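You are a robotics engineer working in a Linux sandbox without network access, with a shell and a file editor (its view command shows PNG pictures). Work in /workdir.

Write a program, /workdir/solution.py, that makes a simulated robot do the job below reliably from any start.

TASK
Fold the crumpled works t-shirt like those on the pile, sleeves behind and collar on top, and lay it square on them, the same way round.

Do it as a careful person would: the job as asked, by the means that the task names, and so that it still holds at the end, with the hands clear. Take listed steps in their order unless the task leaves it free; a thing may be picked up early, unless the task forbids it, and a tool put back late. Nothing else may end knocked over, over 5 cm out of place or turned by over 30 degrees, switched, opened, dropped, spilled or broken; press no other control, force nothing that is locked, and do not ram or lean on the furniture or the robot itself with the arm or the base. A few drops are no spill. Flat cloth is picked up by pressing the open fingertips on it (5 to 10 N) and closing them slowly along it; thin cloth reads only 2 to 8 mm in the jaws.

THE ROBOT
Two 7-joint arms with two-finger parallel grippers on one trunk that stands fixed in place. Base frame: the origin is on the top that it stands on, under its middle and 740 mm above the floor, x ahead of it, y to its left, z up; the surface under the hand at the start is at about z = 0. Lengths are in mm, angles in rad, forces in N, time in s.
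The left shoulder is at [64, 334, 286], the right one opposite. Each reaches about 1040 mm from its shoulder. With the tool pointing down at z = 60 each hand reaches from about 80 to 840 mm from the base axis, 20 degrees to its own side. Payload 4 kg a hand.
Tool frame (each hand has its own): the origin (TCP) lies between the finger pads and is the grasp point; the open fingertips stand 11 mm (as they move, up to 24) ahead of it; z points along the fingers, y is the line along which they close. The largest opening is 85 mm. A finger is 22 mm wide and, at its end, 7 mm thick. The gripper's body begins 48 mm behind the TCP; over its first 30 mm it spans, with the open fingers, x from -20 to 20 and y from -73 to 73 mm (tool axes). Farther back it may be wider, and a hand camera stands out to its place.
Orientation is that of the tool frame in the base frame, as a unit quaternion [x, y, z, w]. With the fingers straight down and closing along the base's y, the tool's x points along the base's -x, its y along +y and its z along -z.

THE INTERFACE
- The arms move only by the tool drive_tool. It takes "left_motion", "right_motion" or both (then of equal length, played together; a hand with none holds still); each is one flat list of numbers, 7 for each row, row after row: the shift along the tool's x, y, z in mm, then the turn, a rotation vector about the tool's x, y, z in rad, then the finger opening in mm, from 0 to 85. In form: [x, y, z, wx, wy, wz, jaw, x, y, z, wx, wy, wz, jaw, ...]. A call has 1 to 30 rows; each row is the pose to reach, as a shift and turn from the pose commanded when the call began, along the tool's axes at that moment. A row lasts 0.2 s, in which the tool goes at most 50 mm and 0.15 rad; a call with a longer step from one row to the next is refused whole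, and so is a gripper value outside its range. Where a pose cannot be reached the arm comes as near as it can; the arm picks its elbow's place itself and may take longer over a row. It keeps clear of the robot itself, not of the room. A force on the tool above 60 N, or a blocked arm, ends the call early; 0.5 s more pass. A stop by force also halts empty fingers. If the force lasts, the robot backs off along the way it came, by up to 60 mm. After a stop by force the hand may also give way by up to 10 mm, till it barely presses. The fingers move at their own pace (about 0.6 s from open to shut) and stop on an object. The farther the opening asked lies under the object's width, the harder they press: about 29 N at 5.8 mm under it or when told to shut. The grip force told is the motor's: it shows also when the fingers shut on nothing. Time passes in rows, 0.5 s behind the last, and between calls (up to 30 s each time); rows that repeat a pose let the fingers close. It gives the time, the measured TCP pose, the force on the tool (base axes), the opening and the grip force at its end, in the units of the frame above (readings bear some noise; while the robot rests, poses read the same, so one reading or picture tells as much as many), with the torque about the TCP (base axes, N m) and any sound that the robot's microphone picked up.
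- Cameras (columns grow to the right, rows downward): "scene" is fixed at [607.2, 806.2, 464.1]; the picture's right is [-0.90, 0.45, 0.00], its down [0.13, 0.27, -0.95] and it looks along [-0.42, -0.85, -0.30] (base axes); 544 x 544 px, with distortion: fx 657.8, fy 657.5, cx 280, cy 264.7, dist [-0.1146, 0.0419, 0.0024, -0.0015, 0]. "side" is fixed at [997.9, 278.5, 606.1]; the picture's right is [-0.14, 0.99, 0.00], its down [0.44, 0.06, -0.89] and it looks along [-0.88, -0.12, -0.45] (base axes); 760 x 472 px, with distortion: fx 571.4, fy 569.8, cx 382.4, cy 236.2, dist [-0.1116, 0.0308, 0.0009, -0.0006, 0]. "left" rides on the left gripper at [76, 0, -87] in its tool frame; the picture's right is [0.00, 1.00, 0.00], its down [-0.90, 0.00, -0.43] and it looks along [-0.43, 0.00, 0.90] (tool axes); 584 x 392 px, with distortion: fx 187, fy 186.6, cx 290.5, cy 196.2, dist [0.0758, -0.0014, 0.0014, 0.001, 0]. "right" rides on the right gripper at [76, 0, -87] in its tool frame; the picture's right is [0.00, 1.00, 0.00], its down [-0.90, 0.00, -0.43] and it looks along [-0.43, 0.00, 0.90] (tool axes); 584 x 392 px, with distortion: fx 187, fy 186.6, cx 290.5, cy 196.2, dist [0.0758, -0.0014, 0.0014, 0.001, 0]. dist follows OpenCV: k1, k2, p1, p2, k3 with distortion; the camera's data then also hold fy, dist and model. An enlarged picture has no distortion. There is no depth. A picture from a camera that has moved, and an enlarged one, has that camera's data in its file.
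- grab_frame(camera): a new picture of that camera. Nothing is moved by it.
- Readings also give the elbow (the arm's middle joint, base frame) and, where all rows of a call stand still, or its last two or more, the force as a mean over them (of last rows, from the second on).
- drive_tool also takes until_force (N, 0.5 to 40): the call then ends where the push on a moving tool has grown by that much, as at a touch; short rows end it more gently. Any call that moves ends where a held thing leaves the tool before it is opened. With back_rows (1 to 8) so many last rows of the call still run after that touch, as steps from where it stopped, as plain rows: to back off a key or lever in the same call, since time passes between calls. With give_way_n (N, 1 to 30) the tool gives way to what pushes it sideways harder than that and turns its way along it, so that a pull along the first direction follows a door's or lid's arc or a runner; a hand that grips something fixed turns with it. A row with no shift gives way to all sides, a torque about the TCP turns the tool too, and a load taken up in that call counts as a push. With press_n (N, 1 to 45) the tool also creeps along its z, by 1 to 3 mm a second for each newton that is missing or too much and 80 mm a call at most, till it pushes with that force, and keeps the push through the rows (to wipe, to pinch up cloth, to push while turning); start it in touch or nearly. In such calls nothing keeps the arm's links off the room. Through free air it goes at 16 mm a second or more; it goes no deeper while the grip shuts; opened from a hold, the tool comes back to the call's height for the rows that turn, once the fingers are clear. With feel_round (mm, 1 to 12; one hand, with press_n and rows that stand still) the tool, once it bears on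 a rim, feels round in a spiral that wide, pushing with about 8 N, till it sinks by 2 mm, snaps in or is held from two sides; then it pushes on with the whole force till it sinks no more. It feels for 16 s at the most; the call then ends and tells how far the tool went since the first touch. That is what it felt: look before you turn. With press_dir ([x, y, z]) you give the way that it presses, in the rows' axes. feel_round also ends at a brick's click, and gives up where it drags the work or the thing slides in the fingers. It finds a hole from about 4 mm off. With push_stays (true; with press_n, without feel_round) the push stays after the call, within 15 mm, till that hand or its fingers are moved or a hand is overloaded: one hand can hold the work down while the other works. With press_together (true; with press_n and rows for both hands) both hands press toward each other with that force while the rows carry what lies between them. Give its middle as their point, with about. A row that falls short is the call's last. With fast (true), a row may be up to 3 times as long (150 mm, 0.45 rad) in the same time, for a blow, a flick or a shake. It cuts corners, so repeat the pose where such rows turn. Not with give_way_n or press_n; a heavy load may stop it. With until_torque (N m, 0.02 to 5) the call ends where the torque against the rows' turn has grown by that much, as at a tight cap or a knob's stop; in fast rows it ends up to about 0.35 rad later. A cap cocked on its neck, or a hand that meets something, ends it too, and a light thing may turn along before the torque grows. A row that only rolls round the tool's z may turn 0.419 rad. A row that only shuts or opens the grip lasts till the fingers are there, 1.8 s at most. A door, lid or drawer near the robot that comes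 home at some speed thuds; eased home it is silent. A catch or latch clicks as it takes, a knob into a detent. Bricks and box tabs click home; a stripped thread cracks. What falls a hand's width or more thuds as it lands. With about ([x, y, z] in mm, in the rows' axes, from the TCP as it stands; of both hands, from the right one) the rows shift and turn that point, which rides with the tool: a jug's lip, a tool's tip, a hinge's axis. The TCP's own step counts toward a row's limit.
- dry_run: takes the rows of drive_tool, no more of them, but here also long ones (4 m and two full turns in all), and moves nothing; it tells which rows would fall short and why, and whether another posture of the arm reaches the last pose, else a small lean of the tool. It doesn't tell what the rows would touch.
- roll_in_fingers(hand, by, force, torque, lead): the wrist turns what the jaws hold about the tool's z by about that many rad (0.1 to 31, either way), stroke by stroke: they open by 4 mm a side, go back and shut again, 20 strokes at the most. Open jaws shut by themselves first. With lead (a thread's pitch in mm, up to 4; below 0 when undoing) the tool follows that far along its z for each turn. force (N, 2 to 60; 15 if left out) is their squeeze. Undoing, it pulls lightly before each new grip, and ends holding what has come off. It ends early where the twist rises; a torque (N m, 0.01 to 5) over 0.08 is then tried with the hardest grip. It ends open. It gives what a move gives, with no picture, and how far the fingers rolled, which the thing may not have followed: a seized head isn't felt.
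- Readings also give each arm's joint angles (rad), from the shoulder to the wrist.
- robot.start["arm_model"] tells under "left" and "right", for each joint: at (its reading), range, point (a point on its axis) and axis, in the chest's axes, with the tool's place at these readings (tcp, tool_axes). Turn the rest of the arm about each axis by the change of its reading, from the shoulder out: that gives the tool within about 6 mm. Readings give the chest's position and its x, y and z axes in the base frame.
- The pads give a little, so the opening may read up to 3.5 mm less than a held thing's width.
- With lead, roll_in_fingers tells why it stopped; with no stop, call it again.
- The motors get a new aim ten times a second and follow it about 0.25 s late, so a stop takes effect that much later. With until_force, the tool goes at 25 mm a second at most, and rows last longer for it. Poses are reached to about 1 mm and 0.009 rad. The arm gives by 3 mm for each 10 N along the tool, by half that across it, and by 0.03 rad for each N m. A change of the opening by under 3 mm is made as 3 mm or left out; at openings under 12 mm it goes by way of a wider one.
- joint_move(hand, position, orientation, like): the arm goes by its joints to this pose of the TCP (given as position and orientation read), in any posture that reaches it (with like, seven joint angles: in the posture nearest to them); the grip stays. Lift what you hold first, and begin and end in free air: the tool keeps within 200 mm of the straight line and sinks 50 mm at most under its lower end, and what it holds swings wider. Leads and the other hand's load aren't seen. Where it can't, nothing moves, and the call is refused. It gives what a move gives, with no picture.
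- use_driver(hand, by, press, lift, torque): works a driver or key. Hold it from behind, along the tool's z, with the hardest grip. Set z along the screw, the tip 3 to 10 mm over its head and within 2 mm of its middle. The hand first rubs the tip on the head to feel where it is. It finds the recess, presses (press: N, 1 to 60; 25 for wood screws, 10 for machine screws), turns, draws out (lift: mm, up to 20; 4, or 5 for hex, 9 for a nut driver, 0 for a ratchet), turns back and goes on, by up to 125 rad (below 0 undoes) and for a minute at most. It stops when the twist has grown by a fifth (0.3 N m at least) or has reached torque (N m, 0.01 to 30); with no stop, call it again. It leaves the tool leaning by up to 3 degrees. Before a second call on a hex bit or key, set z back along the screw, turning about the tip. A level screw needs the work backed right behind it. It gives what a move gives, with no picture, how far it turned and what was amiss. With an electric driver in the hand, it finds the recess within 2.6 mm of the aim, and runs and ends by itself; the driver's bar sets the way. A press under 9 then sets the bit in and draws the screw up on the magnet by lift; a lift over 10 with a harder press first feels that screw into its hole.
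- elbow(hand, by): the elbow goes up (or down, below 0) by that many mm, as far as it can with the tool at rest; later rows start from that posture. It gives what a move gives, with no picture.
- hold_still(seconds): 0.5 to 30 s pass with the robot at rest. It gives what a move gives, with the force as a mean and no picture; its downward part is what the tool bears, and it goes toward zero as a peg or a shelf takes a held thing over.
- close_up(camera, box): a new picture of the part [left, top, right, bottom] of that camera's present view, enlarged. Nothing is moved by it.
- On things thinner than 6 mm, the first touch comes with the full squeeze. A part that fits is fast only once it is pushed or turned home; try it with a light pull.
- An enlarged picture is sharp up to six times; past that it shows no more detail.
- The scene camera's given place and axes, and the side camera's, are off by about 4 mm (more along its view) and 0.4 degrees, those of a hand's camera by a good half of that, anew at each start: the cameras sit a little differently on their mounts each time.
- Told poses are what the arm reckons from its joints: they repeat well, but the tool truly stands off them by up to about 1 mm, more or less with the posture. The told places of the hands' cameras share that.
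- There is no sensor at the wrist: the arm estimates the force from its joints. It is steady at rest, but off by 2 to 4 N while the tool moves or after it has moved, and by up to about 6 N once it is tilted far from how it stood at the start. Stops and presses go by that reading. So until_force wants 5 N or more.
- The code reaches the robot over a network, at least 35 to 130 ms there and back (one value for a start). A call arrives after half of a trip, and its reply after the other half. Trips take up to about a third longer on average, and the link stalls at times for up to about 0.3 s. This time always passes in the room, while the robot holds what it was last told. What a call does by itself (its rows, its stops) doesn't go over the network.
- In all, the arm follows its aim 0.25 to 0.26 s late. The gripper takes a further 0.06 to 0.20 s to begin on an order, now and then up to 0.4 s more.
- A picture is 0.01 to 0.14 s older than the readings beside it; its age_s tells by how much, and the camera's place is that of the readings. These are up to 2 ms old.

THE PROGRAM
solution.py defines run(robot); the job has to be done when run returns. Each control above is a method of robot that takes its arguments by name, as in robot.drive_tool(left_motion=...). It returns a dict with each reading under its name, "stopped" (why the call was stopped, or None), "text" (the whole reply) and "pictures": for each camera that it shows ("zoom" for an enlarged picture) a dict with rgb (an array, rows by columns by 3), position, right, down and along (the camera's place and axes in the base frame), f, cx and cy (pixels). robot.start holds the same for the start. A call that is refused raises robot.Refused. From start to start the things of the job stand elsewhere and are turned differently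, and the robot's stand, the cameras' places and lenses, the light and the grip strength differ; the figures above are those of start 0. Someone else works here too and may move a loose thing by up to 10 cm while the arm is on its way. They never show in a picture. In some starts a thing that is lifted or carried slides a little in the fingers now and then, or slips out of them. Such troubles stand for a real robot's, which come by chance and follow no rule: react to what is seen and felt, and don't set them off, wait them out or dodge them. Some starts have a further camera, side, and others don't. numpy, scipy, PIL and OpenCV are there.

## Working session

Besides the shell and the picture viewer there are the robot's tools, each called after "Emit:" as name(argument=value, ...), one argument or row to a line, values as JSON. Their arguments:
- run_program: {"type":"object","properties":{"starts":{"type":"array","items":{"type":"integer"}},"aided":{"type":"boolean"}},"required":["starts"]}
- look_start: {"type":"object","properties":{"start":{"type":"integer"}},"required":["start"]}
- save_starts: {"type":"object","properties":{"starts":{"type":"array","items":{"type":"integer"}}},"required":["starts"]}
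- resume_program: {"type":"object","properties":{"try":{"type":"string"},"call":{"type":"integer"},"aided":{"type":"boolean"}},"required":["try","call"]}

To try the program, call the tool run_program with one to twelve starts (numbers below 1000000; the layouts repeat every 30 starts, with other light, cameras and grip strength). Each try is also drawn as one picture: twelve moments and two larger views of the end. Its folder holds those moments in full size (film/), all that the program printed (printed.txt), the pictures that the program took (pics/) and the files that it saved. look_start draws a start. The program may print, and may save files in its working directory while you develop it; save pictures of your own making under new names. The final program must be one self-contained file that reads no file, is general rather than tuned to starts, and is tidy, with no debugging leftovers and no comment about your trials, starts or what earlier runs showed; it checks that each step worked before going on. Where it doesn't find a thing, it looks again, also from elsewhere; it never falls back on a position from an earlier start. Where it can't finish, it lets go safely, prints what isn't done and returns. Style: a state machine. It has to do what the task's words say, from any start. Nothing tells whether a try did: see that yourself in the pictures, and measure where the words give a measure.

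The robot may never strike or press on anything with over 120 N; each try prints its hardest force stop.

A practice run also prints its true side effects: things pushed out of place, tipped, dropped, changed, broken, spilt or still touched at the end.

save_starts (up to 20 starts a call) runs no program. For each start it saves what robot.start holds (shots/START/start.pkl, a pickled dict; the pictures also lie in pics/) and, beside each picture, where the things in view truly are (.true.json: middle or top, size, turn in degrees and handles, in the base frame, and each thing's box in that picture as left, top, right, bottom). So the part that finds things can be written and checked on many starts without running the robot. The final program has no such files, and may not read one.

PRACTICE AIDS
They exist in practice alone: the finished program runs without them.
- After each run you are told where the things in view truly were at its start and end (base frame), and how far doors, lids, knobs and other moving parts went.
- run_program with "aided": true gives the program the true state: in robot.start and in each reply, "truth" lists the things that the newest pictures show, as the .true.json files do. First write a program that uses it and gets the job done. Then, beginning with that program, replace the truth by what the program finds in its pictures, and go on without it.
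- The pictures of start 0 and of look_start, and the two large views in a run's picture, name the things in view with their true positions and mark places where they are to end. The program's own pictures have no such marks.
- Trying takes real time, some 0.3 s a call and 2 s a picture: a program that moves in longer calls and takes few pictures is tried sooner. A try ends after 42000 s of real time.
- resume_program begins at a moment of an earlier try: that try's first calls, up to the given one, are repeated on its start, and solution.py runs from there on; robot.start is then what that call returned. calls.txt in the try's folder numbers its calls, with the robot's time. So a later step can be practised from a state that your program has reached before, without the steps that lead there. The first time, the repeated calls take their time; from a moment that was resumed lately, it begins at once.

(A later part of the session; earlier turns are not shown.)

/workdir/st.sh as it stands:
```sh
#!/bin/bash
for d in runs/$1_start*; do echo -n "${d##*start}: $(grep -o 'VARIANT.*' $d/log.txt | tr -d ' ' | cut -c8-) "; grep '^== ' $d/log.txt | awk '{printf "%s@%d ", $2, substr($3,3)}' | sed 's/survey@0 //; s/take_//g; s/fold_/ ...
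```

```bash
cd /workdir; f(){ grep -v ' pic \|HELD\|outmost\|^!! .*tip force\|^!! .*vs table' | sed 's/ real=[0-9]*//; s/\.0\([],]\)/\1/g; s/, /,/g; s/ span=.*//; s/ F\[[^]]*\]//g' | cut -c1-200; }; sed -n '/== spread/,$p' /tmp/m10_0.txt | f; echo; sed -n '/== survey/,/== take_lowest t=7/p;/== spread/,/== recover/p' /tmp/m16_0.txt | f
```

```text
== spread t=143.3
   #74 drive 19  t=147.9 | l [95,0,574] w4.8 q[0.5,-0.1,-0.8,1,-0.2,1.9,0.3] | r [108,-706,575] w3.9 q[-0,-0.1,1.4,1,0.1,1.8,-0.1]
   #75 elbow 0 {'hand': 'left','by': 17.144952394957727} t=150.1 | l [96,0,574] w4.8 q[1.1,-0.1,-0.3,1,-0.1,1.8,0.1] elbow [45,367,705] ideal [ 56. 368. 705.]
   #76 drive 19  t=154.6 | l [555,7,75] w4.8 q[1.2,0.8,0.4,2,1.7,0.4,-1.1] | r [568,-698,76] w3.9 q[-0.5,0.9,0.7,1.8,-1.8,1.1,0.7]
   #77 drive 1  t=155.9 | l [556,7,75] w50.0 q[1.2,0.8,0.4,2,1.7,0.4,-1.1] | r [568,-698,75] w50.0 q[-0.5,0.9,0.7,1.8,-1.8,1.1,0.7]
== fold_across t=155.9
   #78 drive 9  t=159.0 | l [308,-119,289] w85.0 q[1,0.5,-0.1,1.2,0.1,1.5,0.4] | r [315,-500,290] w85.0 q[1.1,0.1,1.9,1.9,-0.1,1.3,-0.8]
   #79 joint 0 {'hand': 'right'} t=161.7 | r [315,-500,290] w85.0 q[-0.6,0,0,1.8,-0,1.3,-1]
  find_seams((View,View),Site([ 111.8  -353.17],271.0)) -> ([ 463.12 -129.28    0.  ],[ 429.56 -515.9     0.  ])
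   #82 drive 9  t=164.3 | l [463,-130,10] w50.0 q[0.8,1,-0.1,1.2,0.1,1,0.7] | r [430,-516,11] w50.0 q[-0.5,0.7,-0,2,0,0.5,-1.1]
   #83 drive 6 {'press_n': 7} t=166.1 | l [463,-130,-2] w50.0 q[0.8,1,-0.1,1.2,0.1,1,0.7] | r [430,-516,-2] w50.0 q[-0.5,0.7,-0,2,0,0.5,-1.1]
   #84 drive 3 {'press_n': 7} t=168.3 | l [463,-130,2] w4.2 q[0.8,1,-0.1,1.2,0.1,1,0.7] | r [430,-516,2] w4.2 q[-0.5,0.7,-0,2,0,0.5,-1.1]
  pinch({left: [ 463.12 -129.28    0.      4.73    0.      0.      0.  ],right: [ 429.56 -515.9     0.      4.73    0.      0.      0.  ]},50) -> True
   #85 drive 29  t=174.7 | l [550,68,408] w4.2 q[0.7,0.3,0,1.3,0.3,1.2,0.8] | r [556,-320,408] w4.2 q[-0.5,0.1,-0.5,1.5,0.1,1.1,1.5]
   #86 drive 2 {'until_force': 6} t=176.7 | l [549,102,408] w4.2 q[0.6,0.2,0,1.4,0.3,1.2,0.9] | r [557,-353,408] w4.2 q[-0.5,0.1,-0.5,1.5,0,1.1,1.6]
  stretch(455.0) -> 454.9
   #87 drive 30  t=183.3 | l [327,98,172] w4.2 q[0.8,0.2,-0.1,2.1,0.3,0.7,0.5] | r [335,-357,179] w4.2 q[-0.4,-0.1,-0.3,2.3,-0.1,0.7,-1.3]
   #88 drive 6  t=185.1 | l [149,95,18] w4.2 q[1.1,0.5,-0.1,2.4,0.2,0.3,0.1] | r [157,-360,33] w4.2 q[-0.4,0.6,-0.2,2.4,0.1,0.7,-1.4]
   #89 drive 1  t=186.4 | l [149,95,18] w40.0 q[1.1,0.5,-0.1,2.4,0.2,0.3,0.1] | r [156,-360,33] w40.0 q[-0.4,0.6,-0.2,2.4,0.1,0.7,-1.4]
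== fold_sides t=186.4
   #90 drive 16  t=190.2 | l [426,463,330] w85.0 q[0.1,0.2,0.6,1.5,-0.1,1.5,0.5] | r [278,-81,440] w85.0 q[0.1,0.1,-0.9,1.3,0.1,1.8,-0.9]
   #91 elbow 0 {'hand': 'right','by': 17.21673915705071} t=192.4 | r [278,-81,440] w85.0 q[0.7,0.1,-0.2,1.3,0,1.8,-0.8] elbow [84,-319,706] ideal [  76. -312.  706.]
  find(View,Site([ 317.51 -129.71],271.0),surface) -> Site([ 267.55 -132.55],275.5)
  find_side_fold(View,Site([ 153.13 -132.45],271.0)) -> (-141,-26.0)
   #93 drive 12  t=195.8 | l [147,9,250] w85.0 q[0.9,0.1,-0.4,1.9,0.1,1.2,-1.4] | r [364,12,250] w85.0 q[0.7,0.4,-0.2,1.5,0.1,1.3,-0.9]
   #94 drive 6  t=197.6 | l [146,8,11] w50.0 q[1.1,0.6,-0.2,2.2,0.4,0.4,-1.7] | r [365,12,11] w50.0 q[0.7,0.7,-0.1,1.8,0.2,0.6,-1]
   #95 drive 6 {'press_n': 7} t=199.4 | l [146,8,-2] w50.0 q[1.2,0.6,-0.2,2.2,0.4,0.3,-1.7] | r [365,12,-2] w50.0 q[0.8,0.8,-0.1,1.8,0.2,0.6,-1]
   #96 drive 3 {'press_n': 7} t=201.6 | l [146,8,2] w4.5 q[1.2,0.6,-0.2,2.2,0.4,0.3,-1.7] | r [365,12,2] w4.2 q[0.8,0.8,-0.1,1.8,0.2,0.6,-1]
  pinch({left: [146.78   8.46   0.     0.02   0.    -0.     0.  ],right: [364.75  12.09   0.     0.02   0.    -0.     0.  ]},50) -> True
   #97 drive 19  t=206.0 | l [220,-263,582] w4.5 q[1.1,0.4,-0.5,0.6,0.3,1.5,-1.4] | r [441,-259,582] w4.2 q[0.2,0,0,0.9,-0,1.8,-0.2]
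!! t=207.3 left vs robot -0
!! t=207.3 right vs robot -0
!! t=207.5 left vs robot -17
!! t=207.5 right vs robot -17
   #98 drive 28  t=212.2 | l [209,-221,65] w4.5 q[1,0.7,-0.3,2,0.4,-0.1,-1.6] | r [430,-218,65] w4.2 q[0.7,0.8,-0,1.7,0.6,1.1,-1]
   #99 drive 1  t=213.4 | l [209,-221,65] w28.0 q[1,0.7,-0.3,2,0.4,-0.1,-1.6] | r [430,-217,65] w28.0 q[0.7,0.8,-0,1.7,0.6,1.1,-1]
   #100 drive 3  t=214.6 | l [208,-193,106] w28.0 q[0.9,0.6,-0.4,2.1,0.4,-0,-1.6] | r [429,-189,106] w28.0 q[0.7,0.7,-0.1,1.7,0.5,1.3,-1]
== inspect t=214.6
   #101 drive 19  t=219.1 | l [426,463,330] w85.0 q[-1.2,0.6,-1.6,1.5,0.6,1.7,-0.3] | r [371,-324,440] w85.0 q[0.3,0,0.3,1.4,0,1.8,-1.6]
   #102 joint 0 {'hand': 'left'} t=221.5 | l [426,463,330] w85.0 q[-0.4,0.2,-0,1.5,0,1.5,0.4]
  find(View,Site([ 371.77 -348.84],271.0),67.2) -> Site([ 338.48 -322.53],276.7)
  creases(<7458>) -> 0.060
  flaws(View) -> (the shirt lies askew on the pile,the shirt sticks out over the pile)
== return_pile t=221.5
   #104 drive 20  t=226.5 | l [370,-190,4] w85.0 q[0.5,0.9,-0.5,1.8,-0,0,0.9] | r [426,-464,330] w85.0 q[-0,0.2,0.4,1.5,-0.1,1.5,0.4]
   #105 drive 12  t=229.5 | l [351,-437,2] w85.0 q[1,1.2,-0.2,1,-0.1,0.4,0.6]
   #106 drive 6  t=231.3 | l [350,-403,232] w85.0 q[1,0.8,-0.2,1,-0.1,0.8,0.5]
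   #107 drive 5  t=232.9 | l [282,-337,420] w85.0 q[1.2,0.7,-0,0.6,0,1.4,0.3]
  refit(View,False) -> Pile([ 373.56 -534.83],271,286x369,39)
!! t=235.2 left vs robot -27
!! t=235.2 right vs robot -27
   #109 drive 18  t=237.6 | l [593,-531,36] w85.0 q[1.1,1.6,0.4,0.4,0.4,0,1.3] | r [426,-464,330] w85.0 q[-0,0.2,0.4,1.5,-0.1,1.5,0.4]
   #110 drive 2  t=238.6 | l [592,-531,36] w85.0 q[1.1,1.7,0.4,0.2,0.5,0.1,1.3] | r [426,-464,330] w85.0 q[-0,0.2,0.4,1.5,-0.1,1.5,0.4]
!! t=238.7 left falls short by 27 in row 0 [1.06 1.8  0.05 0.06 0.46 0.24 1.64]
   #111 drive 2  t=239.5 | l [587,-521,34] w85.0 q[1.1,1.8,0.1,0.1,0.5,0.2,1.6] | r [426,-464,330] w85.0 q[-0,0.2,0.4,1.5,-0.1,1.5,0.4]
Set back: the hands did not get there (None)
== finish t=239.5
   #112 drive 7  t=240.4 | l [586,-524,34] w85.0 q[1.1,1.7,0.1,0.2,0.5,0.2,1.5] | r [426,-464,330] w85.0 q[-0,0.2,0.4,1.5,-0.1,1.5,0.4]
      STOP force
   #113 elbow 0 {'hand': 'left','by': 95.48840927457462} t=242.6 | l [586,-524,34] w85.0 q[1.1,1.7,0.1,0.2,0.6,0.2,1.5] elbow [268,-32,230] ideal [266. -36. 311.]
   #114 drive 7  t=243.4 | l [586,-524,34] w85.0 q[1.1,1.6,0.1,0.3,0.6,0.2,1.5] | r [426,-464,330] w85.0 q[-0,0.2,0.4,1.5,-0.1,1.5,0.4]
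      STOP force
   #115 drive 7  t=244.3 | l [586,-524,34] w85.0 q[1.1,1.6,0.1,0.4,0.6,0.2,1.5] | r [426,-464,330] w85.0 q[-0,0.2,0.4,1.5,-0.1,1.5,0.4]
      STOP force
Set back: the hands did not get there (force)
Not done: the shirt lies askew on the pile; the shirt sticks out over the pile
bench -223.0 521.0 home Pile([ 126.82 -575.95],271,289x368,39) station Pile([ 373.03 -346.81],271,289x368,39) (0,-260) (-220,-215) ('left','right')
end t=245

== survey t=0.0
   #1 drive 4  t=1.4 | l [457,-54,499] w85.0 q[0.8,0.5,0,0.6,-0,1.8,2.4] | r [386,-494,499] w85.0 q[0.1,0.1,0.6,1.1,-0.1,1.8,-2.6]
   #4 joint 0 {'hand': 'left'} t=4.9 | l [414,220,540] w85.0 q[0.3,-0,0,1.1,-0,1.8,0]
   #6 joint 0 {'hand': 'left'} t=6.6 | l [385,506,540] w85.0 q[-0.5,-0,0,1.1,-0,1.8,0]
   #8 joint 0 {'hand': 'right'} t=10.2 | r [414,-221,540] w85.0 q[0.3,-0,-0,1.1,-0,1.8,0]
   #10 joint 0 {'hand': 'right'} t=11.9 | r [385,-506,540] w85.0 q[-0.5,-0,0,1.1,-0,1.8,0]
   #12 drive 3  t=13.4 | r [401,-447,421] w85.0 q[-0.4,0.1,-0.1,1.3,0,1.7,-0.5]
  refit(View,True) -> Pile([ 425.6  -458.82],316,290x370,38)
   #14 drive 17  t=17.9 | r [425,-458,100] w0.0 q[-0.5,0.4,-0.2,2,0.1,0.7,1]
   #15 drive 5 {'until_force': 6} t=21.1 | r [425,-458,39] w0.0 q[-0.5,0.6,-0.2,2,0.2,0.5,1]
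      STOP force
   #16 drive 6  t=22.9 | r [426,-459,296] w85.0 q[-0.5,0.2,-0.2,1.6,0,1.4,1.1]
   #17 drive 12  t=26.0 | r [406,-440,421] w85.0 q[-0.4,0.1,-0.1,1.3,0,1.7,-0.5]
  refit(View,False) -> Pile([ 425.97 -459.88],316,288x369,39)
  plan() -> True
!! t=28.4 left vs panel -16
!! t=28.6 left vs panel -28
   #19 joint 0 {'hand': 'left'} t=29.3 | l [333,182,331] w85.0 q[0.5,-0,0,1.7,-0,1.4,-0.5]
   #20 joint 0 {'hand': 'right'} t=30.9 | r [426,-464,330] w85.0 q[-0.4,0.2,0,1.5,-0,1.5,0.4]
== pick_up t=30.9
  best_spot(<lambda>) -> ([230.   0.   0.],[1. 0. 0.])
   #21 drive 17  t=34.9 | l [247,18,440] w85.0 q[0.8,0.2,-0.3,1.2,0,1.8,1.3] | r [426,-464,330] w85.0 q[-0.4,0.2,0,1.5,-0,1.5,0.4]
   #26 drive 10  t=38.1 | l [223,-388,270] w85.0 q[1.3,0.9,-0.2,0.6,0.1,1.4,-0.1]
   #28 drive 7  t=40.2 | l [209,-351,10] w45.0 q[1.3,1.2,-0.2,0.6,0.2,1.3,0.3]
   #29 drive 6 {'press_n': 7} t=42.0 | l [209,-351,-1] w45.0 q[1.3,1.2,-0.2,0.6,0.2,1.3,0.3]
   #30 drive 3 {'press_n': 7} t=44.1 | l [209,-351,2] w5.1 q[1.3,1.2,-0.2,0.6,0.2,1.3,0.3]
  pinch({left: [ 208.53 -350.34    0.     -1.68    0.      0.      0.  ]},45) -> True
  pinch_tip(left,[ 217.71 -369.14    0.  ],[ 0.3  -0.95  0.  ]) -> None
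== place_pile t=44.1
  best_spot(<lambda>) -> ([550.  30.   0.],[1. 0. 0.])
   #31 drive 26  t=50.0 | l [551,29,847] w5.1 q[0.6,0.1,0.1,0.6,-0,1.1,-0.5] | r [426,-464,330] w85.0 q[-0.4,0.2,0,1.5,-0,1.5,0.4]
   #32 drive 6  t=51.8 | r [407,-442,419] w85.0 q[-0.3,0.1,0.1,1.3,-0,1.7,-0.4]
  refit(View,False) -> Pile([ 425.6  -458.82],316,288x368,39)
   #34 drive 17  t=56.1 | r [276,-613,4] w85.0 q[-0.7,0.6,0.2,2.2,-0.4,0.4,-1.1]
   #35 drive 9  t=58.5 | r [422,-486,2] w85.0 q[-0.2,0.7,0.3,2,-0.4,0.5,-1.5]
   #36 drive 6  t=60.3 | r [399,-511,232] w85.0 q[-0.1,0.2,0.5,1.8,-0.1,1.2,-1.7]
   #37 drive 12  t=63.3 | r [536,-331,420] w85.0 q[0.1,0.4,0.2,0.9,-0.1,1.8,-0.7]
  refit(View,False) -> Pile([ 532.36 -348.12],316,288x368,39)
   #39 drive 11  t=66.7 | r [417,-237,4] w85.0 q[1,0.8,0.2,2.3,1.4,0.4,-2.9]
   #40 drive 3  t=67.9 | r [454,-270,2] w85.0 q[0.9,0.8,0.3,2.3,1.6,0.4,-3]
   #41 drive 6  t=69.8 | r [430,-246,232] w85.0 q[0.8,0.2,0.1,2.1,0.7,1,-1.9]
   #42 drive 6  t=71.7 | r [533,-346,420] w85.0 q[0.1,0.4,0.3,0.9,-0.1,1.8,-0.6]
  refit(View,False) -> Pile([ 540.62 -356.92],316,290x368,39)
  push_pile(Site([ 562.01 -354.91],316.0),24) -> True
== take_lowest t=71.7
== spread t=132.1
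   #73 drive 14  t=135.8 | l [164,-245,554] w5.1 q[1.1,0.4,-0.7,0.6,0.4,1.7,-0.8] | r [666,-730,554] w3.9 q[2.2,-0.6,2,0.6,0.9,1.3,-0.4]
   #74 elbow 0 {'hand': 'left','by': 22.864140168543486} t=138.0 | l [164,-245,554] w5.1 q[1.3,0.4,-0.1,0.6,0.1,1.7,-0.6] elbow [103,173,674] ideal [ 89. 171. 675.]
   #75 elbow 0 {'hand': 'right','by': 39.99354375915641} t=140.2 | r [666,-730,554] w3.9 q[2.3,-1,0.7,0.6,2.3,1.8,-0.4] elbow [299,-577,529] ideal [ 232. -444.  653.]
   #76 drive 19  t=144.6 | l [483,86,75] w5.1 q[1.2,0.8,0.2,1.7,0.8,1,-0.8] | r [985,-399,75] w3.9 q[2.8,-1.8,0.4,0.4,2,1,-0.4]
   #77 drive 1  t=145.9 | l [483,86,75] w50.0 q[1.2,0.8,0.2,1.7,0.8,1,-0.8] | r [986,-399,75] w50.0 q[2.8,-1.8,0.4,0.4,2,1,-0.4]
== fold_across t=145.9
!! t=147.7 right falls short by 6 in row 8 [ 2.63 -1.38  0.74  0.77  1.99  2.01 -0.98]
   #78 drive 11  t=148.4 | l [398,-130,253] w85.0 q[1,0.7,-0,0.9,0.2,1.5,-0.3] | r [736,-449,255] w85.0 q[2.6,-1.4,0.7,0.8,2,2,-1]
   #79 elbow 0 {'hand': 'right','by': 221.050525148578} t=150.6 | r [738,-448,256] w85.0 q[2.6,-1.4,0.7,0.8,2,2,-1] elbow [424,-525,368] ideal [ 355. -412.  575.]
!! t=150.7 right falls short by 12 in row 0 [ 2.64 -1.31  0.87  0.72  1.88  2.01 -0.99]
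   #80 drive 3  t=151.4 | l [397,-146,266] w85.0 q[1,0.7,-0,0.9,0.2,1.6,-0.3] | r [725,-443,269] w85.0 q[2.6,-1.3,0.9,0.7,1.9,2,-1]
   #81 elbow 0 {'hand': 'right','by': 190.65183252470422} t=153.6 | r [728,-443,270] w85.0 q[2.6,-1.3,0.8,0.7,1.9,2,-1] elbow [420,-517,398] ideal [ 357. -403.  576.]
!! t=153.7 right falls short by 16 in row 0 [ 2.65 -1.23  1.03  0.66  1.75  2.01 -0.98]
   #82 drive 2  t=154.4 | l [396,-161,278] w85.0 q[1,0.8,-0.1,0.8,0.1,1.6,-0.3] | r [712,-439,282] w85.0 q[2.7,-1.2,1,0.7,1.8,2,-1]
Set back: the hands did not get there (None)
== recover t=154.4
```

```bash
cd /workdir; f(){ grep -v ' pic \|HELD\|outmost\|^!! .*tip force\|^!! .*vs table\|pinch\|ORACLE' | sed 's/ real=[0-9]*//; s/\.0\([],]\)/\1/g; s/, /,/g; s/ span=.*//; s/ F\[[^]]*\]//g' | cut -c1-200; }; sed -n '/== take_lowest t=7/,/== spread/p' /tmp/m16_0.txt | f; grep -h "joint" runs/013_start*/log.txt | grep -v "#[0-9] \|#10 " | sed 's/ F\[[^]]*\]//g' | cut -c1-150 | head -12; grep -h -B1 "elbow 0" runs/013_start*/log.txt | grep -v "^--" | sed 's/ F\[[^]]*\]//g; s/ real=[0-9]*//; s/, /,/g' | cut -c1-210 | head -40
```

```text
== take_lowest t=71.7
  best_spot(<lambda>) -> ([550.  30.   0.],[1. 0. 0.])
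   #44 drive 7  t=74.1 | l [550,30,850] w5.1 q[0.6,0.1,0.1,0.6,-0,1.1,-0.5] | r [427,-464,331] w85.0 q[-0.2,0.2,0.3,1.5,-0,1.5,0.4]
   #45 drive 8  t=76.3 | r [372,-307,130] w85.0 q[-0.6,0.6,0.3,2.4,-1.1,1.1,1.4]
  hanging_length(left) -> 740.0
  best_spot(<lambda>,<15>) -> ([ 320. -220.    0.],[0.07 1.   0.  ])
   #47 drive 8  t=78.6 | r [426,-464,329] w85.0 q[-0.1,0.2,0.3,1.5,-0.1,1.5,0.4]
   #48 drive 18  t=82.8 | l [309,-379,825] w5.1 q[1.1,0.4,-0.2,0.6,0.2,0.7,-1.3]
   #49 drive 14  t=86.2 | l [348,169,471] w5.1 q[0.5,0,0,1.2,-0,1.8,-1.7]
   #50 drive 10  t=88.9 | r [319,-240,270] w85.0 q[0.3,-0.1,-0,2,-0,1.2,-1.7]
   #52 drive 8  t=91.2 | r [401,-177,11] w45.0 q[0.4,0.6,-0.1,2.1,0.1,0.4,-1.8]
   #53 drive 6 {'press_n': 7} t=93.0 | r [401,-177,-1] w45.0 q[0.4,0.6,-0.1,2.1,0.1,0.4,-1.8]
   #54 drive 3 {'press_n': 7} t=95.1 | r [401,-177,2] w4.2 q[0.4,0.6,-0.1,2.1,0.1,0.4,-1.8]
== examine t=95.1
  best_spot(margins,<-0>) -> ([ 320. -220.    0.],[ 1. -0.  0.])
   #56 drive 16  t=99.2 | l [320,73,570] w5.1 q[0.7,0,-0.1,1,-0,1.8,-1.6] | r [321,-512,567] w4.2 q[-0.1,-0.1,0.4,1.1,0.1,1.8,-0.3]
   #57 drive 6 {'until_force': 6} t=103.7 | l [320,166,570] w5.1 q[0.5,-0.1,0.1,1.1,-0.1,1.8,-1.3] | r [321,-606,567] w4.2 q[-0.3,0,0.7,1,-0.1,1.8,0.1]
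      STOP force
  stretch(810.0) -> 771.6
== take_sleeve t=103.7
  best_spot(<lambda>,[-0.2 -0.1  0.   0.1  0.2]) -> ([ 320. -220.    0.],[ 1.  -0.1  0. ])
   #59 drive 5  t=105.4 | l [422,250,495] w5.1 q[0.4,0.1,0.2,1.1,-0,1.8,-0.9] | r [347,-503,495] w4.2 q[-0.1,-0,0.5,1.2,-0,1.8,-0.3]
   #60 drive 19  t=110.1 | l [198,173,315] w5.1 q[0.5,-0.2,-0.2,2,-0.1,1.4,-1.4] | r [123,-429,71] w4.2 q[-0.3,0.6,1,2.4,-0.4,0.9,0.8]
   #61 drive 1  t=111.4 | r [123,-429,70] w50.0 q[-0.3,0.6,1,2.4,-0.4,0.9,0.8]
   #62 drive 3  t=112.6 | r [123,-429,189] w50.0 q[0.1,0.2,1.2,2.3,-0.1,1.3,0.3]
   #63 drive 7  t=114.8 | r [362,-233,271] w85.0 q[0.8,0,0.5,1.9,-0,1.2,-0.8]
   #65 drive 7  t=116.9 | r [295,-197,11] w45.0 q[0.7,0.5,0.2,2.4,-0.4,0.2,-0.6]
   #66 drive 6 {'press_n': 7} t=118.7 | r [295,-197,-1] w45.0 q[0.6,0.6,0.1,2.4,-0.4,0.2,-0.6]
   #67 drive 3 {'press_n': 7} t=120.8 | r [295,-197,2] w3.9 q[0.6,0.6,0.2,2.4,-0.4,0.2,-0.6]
== examine t=120.8
  best_spot(margins,<-0>) -> ([ 320. -220.    0.],[ 1. -0.  0.])
   #69 drive 15  t=124.7 | l [320,27,570] w5.1 q[0.6,0.1,-0.3,0.9,0,1.8,-1.7] | r [320,-466,567] w3.9 q[0.9,-0.3,0.6,1.2,0.5,1.9,-0.8]
   #70 elbow 0 {'hand': 'right','by': 30.79156080919188} t=126.9 | r [320,-467,568] w3.9 q[0.7,-0.3,0.6,1.2,0.4,1.9,-0.7] elbow [-30,-408,689] ideal [  -8. -294.  700.]
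   #71 drive 8 {'until_force': 6} t=132.1 | l [320,137,571] w5.1 q[0.4,-0.1,-0.1,1.1,-0.1,1.8,-1.3] | r [320,-576,567] w3.9 q[0.8,-0.3,1.1,1,0.3,1.9,-0.3]
      STOP force
  stretch(810.0) -> 712.8
== spread t=132.1
   #19 joint 0 {'hand': 'left'} t=43.2 real=126 | l [426, 464, 331] w84.8 q[-0.3, 0.2, 0.0, 1.5, -0.0, 1.5, 0.4]
   #20 joint 0 {'hand': 'right'} t=45.0 real=132 | r [426, -464, 330] w85.3 q[-0.3, 0.2, 0.1, 1.5, -0.0, 1.5, 0.4]
   #19 joint 0 {'hand': 'left'} t=44.8 real=119 | l [426, 464, 330] w85.2 q[-0.3, 0.2, 0.0, 1.5, -0.0, 1.5, 0.4]
   #20 joint 0 {'hand': 'right'} t=46.7 real=128 | r [426, -463, 330] w85.2 q[-0.3, 0.2, 0.1, 1.5, -0.0, 1.5, 0.4]
   #19 joint 0 {'hand': 'left'} t=44.8 real=124 | l [426, 465, 331] w85.2 q[-0.4, 0.2, -0.0, 1.5, 0.0, 1.5, 0.3]
   #20 joint 0 {'hand': 'right'} t=46.7 real=131 | r [426, -463, 330] w85.2 q[-0.3, 0.2, 0.1, 1.5, -0.0, 1.5, 0.4]
   #19 joint 0 {'hand': 'left'} t=44.5 real=125 | l [427, 464, 330] w85.3 q[-0.3, 0.2, 0.0, 1.5, -0.0, 1.5, 0.4]
   #20 joint 0 {'hand': 'right'} t=46.4 real=130 | r [426, -463, 330] w85.3 q[-0.3, 0.2, 0.1, 1.5, -0.0, 1.5, 0.4]
   #19 joint 0 {'hand': 'left'} t=40.9 real=124 | l [426, 464, 330] w84.8 q[-0.3, 0.2, 0.0, 1.5, -0.0, 1.5, 0.4]
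   #20 joint 0 {'hand': 'right'} t=42.7 real=128 | r [426, -464, 330] w85.3 q[-0.3, 0.2, 0.1, 1.5, -0.0, 1.5, 0.4]
   #19 joint 0 {'hand': 'left'} t=44.9 real=126 | l [427, 464, 331] w85.2 q[-0.4, 0.2, 0.0, 1.5, 0.0, 1.5, 0.4]
   #20 joint 0 {'hand': 'right'} t=46.7 real=133 | r [426, -463, 329] w85.2 q[-0.3, 0.2, 0.1, 1.5, -0.0, 1.5, 0.4]
   #53 pic side [[290.0,225.0,199.0],[297.0,484.0,545.0],[311.0,243.0,68.0],[353.0,-140.0,559.0]] [360.0,-70.0,260.0] 0.2 591.0 [538.0,355.0,29.0] 49.0
   #54 elbow 0 {'hand': 'left','by': 19.64584211547742} t=105.7 | l [298,470,566] w2.1 q[-0.5,-0.2,0.0,1.2,0.0,1.8,-0.4] elbow [-28.1,289.0,694.9] ideal [-22. 281. 696.]
   #101 drive 17  t=206.3 | l [511,338,439] w85.3 q[0.5,0.4,0.9,0.9,-0.4,1.9,-0.5] | r [427,-466,329] w85.3 q[-0.3,0.2,0.0,1.5,-0.0,1.5,0.4]
   #102 elbow 0 {'hand': 'left','by': 28.341594216636167} t=207.4 | l [511,337,439] w85.3 q[0.4,0.4,0.8,0.9,-0.3,1.9,-0.6] elbow [213.0,269.2,673.2] ideal [201. 332. 682.]
   #109 drive 17  t=223.7 | l [769,252,81] w85.3 q[0.0,1.3,-0.8,0.4,0.8,1.6,0.5]
   #110 elbow 0 {'hand': 'left','by': 44.476798349755995} t=224.6 | l [770,253,82] w85.3 q[0.0,1.3,-0.8,0.4,0.8,1.6,0.5] elbow [464.0,336.0,404.9] ideal [452. 286. 434.]
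   #111 drive 2  t=225.5 | l [768,252,40] w85.3 q[-0.0,1.3,-0.8,0.4,0.8,1.5,0.5]
   #112 elbow 0 {'hand': 'left','by': 39.12987013649223} t=226.4 | l [769,252,42] w85.3 q[-0.0,1.3,-0.8,0.4,0.8,1.5,0.5] elbow [466.9,344.0,390.8] ideal [458. 286. 415.]
   #114 drive 7  t=227.9 | l [768,252,79] w85.3 q[0.0,1.3,-0.8,0.4,0.7,1.6,0.5] | r [487,300,199] w85.3 q[0.9,0.8,-0.3,1.2,0.5,0.6,-0.6]
   #115 elbow 0 {'hand': 'left','by': 35.66524658309447} t=228.7 | l [768,252,81] w85.3 q[0.0,1.3,-0.8,0.4,0.7,1.6,0.5] elbow [463.1,336.0,407.0] ideal [454. 286. 427.]
   #74 pic side [[541.0,60.0,58.0],[820.0,388.0,45.0],[909.0,492.0,571.0],[497.0,-15.0,546.0]] [698.0,182.0,461.0] 0.13 585.0 [552.0,352.0,29.0] 50.0
   #75 elbow 0 {'hand': 'left','by': 23.010472820329028} t=151.7 | l [900,489,560] w3.6 q[0.0,0.7,0.6,0.6,-0.6,0.8,-0.5] elbow [329.0,335.9,609.0] ideal [314. 378. 618.]
   #79 drive 9  t=161.4 | l [659,463,289] w85.2 q[-0.0,0.8,0.6,0.6,-0.5,1.8,-0.5] | r [415,172,290] w85.2 q[0.9,0.8,-0.3,0.6,0.2,1.7,-0.2]
   #80 elbow 0 {'hand': 'left','by': 24.729113828994855} t=163.1 | l [659,463,289] w85.2 q[-0.1,0.8,0.2,0.6,-0.2,1.7,-0.6] elbow [361.1,379.9,576.0] ideal [358. 395. 576.]
   #73 pic side [[530.0,100.0,67.0],[822.0,428.0,44.0],[931.0,512.0,571.0],[488.0,30.0,555.0]] [705.0,227.0,437.0] 0.12 585.0 [565.0,391.0,29.0] 46.0
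   #74 elbow 0 {'hand': 'left','by': 24.26104536347077} t=137.1 | l [920,509,561] w3.6 q[-0.0,0.7,0.7,0.6,-0.7,0.8,-0.4] elbow [343.0,339.9,598.0] ideal [326. 385. 607.]
   #78 drive 10  t=146.3 | l [676,497,287] w85.2 q[-0.1,0.8,0.7,0.6,-0.5,1.7,-0.4] | r [413,221,290] w85.2 q[0.9,0.8,-0.3,0.6,0.2,1.6,-0.3]
   #79 elbow 0 {'hand': 'left','by': 26.054925490417645} t=147.9 | l [676,498,288] w85.2 q[-0.2,0.8,0.3,0.6,-0.2,1.7,-0.5] elbow [363.9,391.0,571.0] ideal [358. 411. 572.]
   #103 drive 18  t=206.1 | l [529,375,439] w85.2 q[0.4,0.5,0.9,0.9,-0.4,1.9,-0.4] | r [425,-461,330] w85.2 q[-0.3,0.2,0.1,1.5,-0.0,1.5,0.4]
   #104 elbow 0 {'hand': 'left','by': 29.860778509937745} t=207.4 | l [530,375,440] w85.2 q[0.3,0.4,0.8,0.9,-0.3,1.9,-0.5] elbow [236.1,286.8,666.1] ideal [218. 345. 676.]
   #73 pic side [[513.0,57.0,55.0],[812.0,379.0,35.0],[893.0,489.0,563.0],[482.0,1.0,554.0]] [680.0,192.0,449.0] 0.13 582.0 [545.0,362.0,29.0] 48.0
   #74 elbow 0 {'hand': 'left','by': 25.531948574511603} t=143.3 | l [888,484,558] w3.6 q[-0.1,0.6,0.2,0.6,-0.1,0.8,-0.6] elbow [312.1,369.9,621.3] ideal [310. 376. 622.]
   #73 pic side [[537.0,61.0,42.0],[803.0,409.0,26.0],[906.0,501.0,555.0],[498.0,-24.0,529.0]] [688.0,186.0,454.0] 0.12 563.0 [550.0,354.0,29.0] 50.0
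   #74 elbow 0 {'hand': 'left','by': 31.118670736655304} t=135.4 | l [901,490,543] w3.2 q[-0.0,0.7,0.6,0.6,-0.6,0.9,-0.5] elbow [337.1,337.0,603.0] ideal [319. 380. 614.]
   #78 drive 10  t=144.6 | l [655,463,291] w85.3 q[-0.0,0.8,0.7,0.7,-0.5,1.7,-0.5] | r [412,169,291] w84.8 q[0.8,0.8,-0.4,0.6,0.3,1.7,-0.2]
   #79 elbow 0 {'hand': 'left','by': 27.417376335334097} t=145.6 | l [656,463,291] w85.3 q[-0.0,0.8,0.6,0.7,-0.4,1.7,-0.5] elbow [367.0,348.1,573.1] ideal [351. 395. 583.]
   #103 drive 17  t=196.1 | l [523,334,440] w85.3 q[0.5,0.5,1.1,0.9,-0.5,1.9,-0.5] | r [430,-464,328] w85.3 q[-0.5,0.2,-0.2,1.5,0.0,1.5,0.3]
   #104 elbow 0 {'hand': 'left','by': 34.47632139968732} t=198.4 | l [523,334,440] w85.3 q[0.2,0.4,0.3,0.9,-0.1,1.8,-0.8] elbow [212.0,311.0,678.1] ideal [212. 331. 679.]
   #59 pic side [[425.0,389.0,179.0],[492.0,404.0,266.0],[346.0,152.0,1.0],[245.0,-7.0,2.0]] [378.0,33.0,4.0] 0.21 401.0 [530.0,356.0,29.0] 46.0
   #60 elbow 0 {'hand': 'right','by': 16.645550924689246} t=117.2 | r [427,-464,330] w85.2 q[0.1,0.2,0.6,1.5,-0.1,1.5,0.5] elbow [145.1,-326.9,698.1] ideal [ 133. -356.  700.]
   #104 drive 16  t=201.3 | l [417,215,441] w84.8 q[-0.0,0.2,-0.4,1.2,0.1,1.8,0.4] | r [426,-463,330] w85.2 q[0.1,0.2,0.6,1.5,-0.1,1.5,0.5]
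   #105 elbow 0 {'hand': 'right','by': 16.59207318319136} t=202.1 | r [426,-463,330] w85.2 q[0.1,0.2,0.6,1.5,-0.1,1.5,0.5] elbow [143.8,-327.8,697.8] ideal [ 134. -356.  699.]
   #117 drive 17  t=234.4 | l [509,339,439] w85.2 q[0.1,0.3,0.1,0.9,-0.0,1.8,-0.7] | r [428,-465,330] w85.2 q[0.1,0.2,0.6,1.5,-0.1,1.5,0.5]
   #118 elbow 0 {'hand': 'right','by': 16.98153219415849} t=235.3 | r [428,-464,330] w85.2 q[0.1,0.2,0.6,1.5,-0.1,1.5,0.5] elbow [146.9,-328.0,697.9] ideal [ 136. -358.  699.]
   #65 pic side [[485.0,53.0,48.0],[783.0,380.0,29.0],[895.0,471.0,555.0],[448.0,-14.0,531.0]] [669.0,177.0,432.0] 0.14 564.0 [530.0,356.0,29.0] 46.0
   #66 elbow 0 {'hand': 'left','by': 23.009248441946625} t=121.3 | l [884,468,544] w3.6 q[-0.1,0.7,0.2,0.6,-0.2,0.9,-0.6] elbow [315.0,365.9,618.8] ideal [312. 373. 620.]
   #46 pic side [[343.0,29.0,209.0],[401.0,290.0,571.0],[385.0,36.0,74.0],[388.0,-340.0,549.0]] [411.0,-266.0,284.0] 0.21 591.0 [565.0,320.0,29.0] 46.0
   #47 elbow 0 {'hand': 'left','by': 15.962836580084968} t=91.9 | l [400,275,567] w2.3 q[0.7,-0.1,0.5,1.1,0.1,1.8,-1.0] elbow [40.2,357.1,705.0] ideal [ 35. 334. 706.]
   #66 pic side [[531.0,28.0,56.0],[837.0,356.0,43.0],[926.0,442.0,570.0],[486.0,-58.0,543.0]] [690.0,146.0,462.0] 0.12 579.0 [565.0,320.0,29.0] 46.0
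   #67 elbow 0 {'hand': 'left','by': 36.31587388176422} t=129.5 | l [922,434,559] w3.9 q[0.1,0.7,0.8,0.6,-0.8,0.8,-0.4] elbow [341.0,305.0,598.0] ideal [322. 362. 613.]
```

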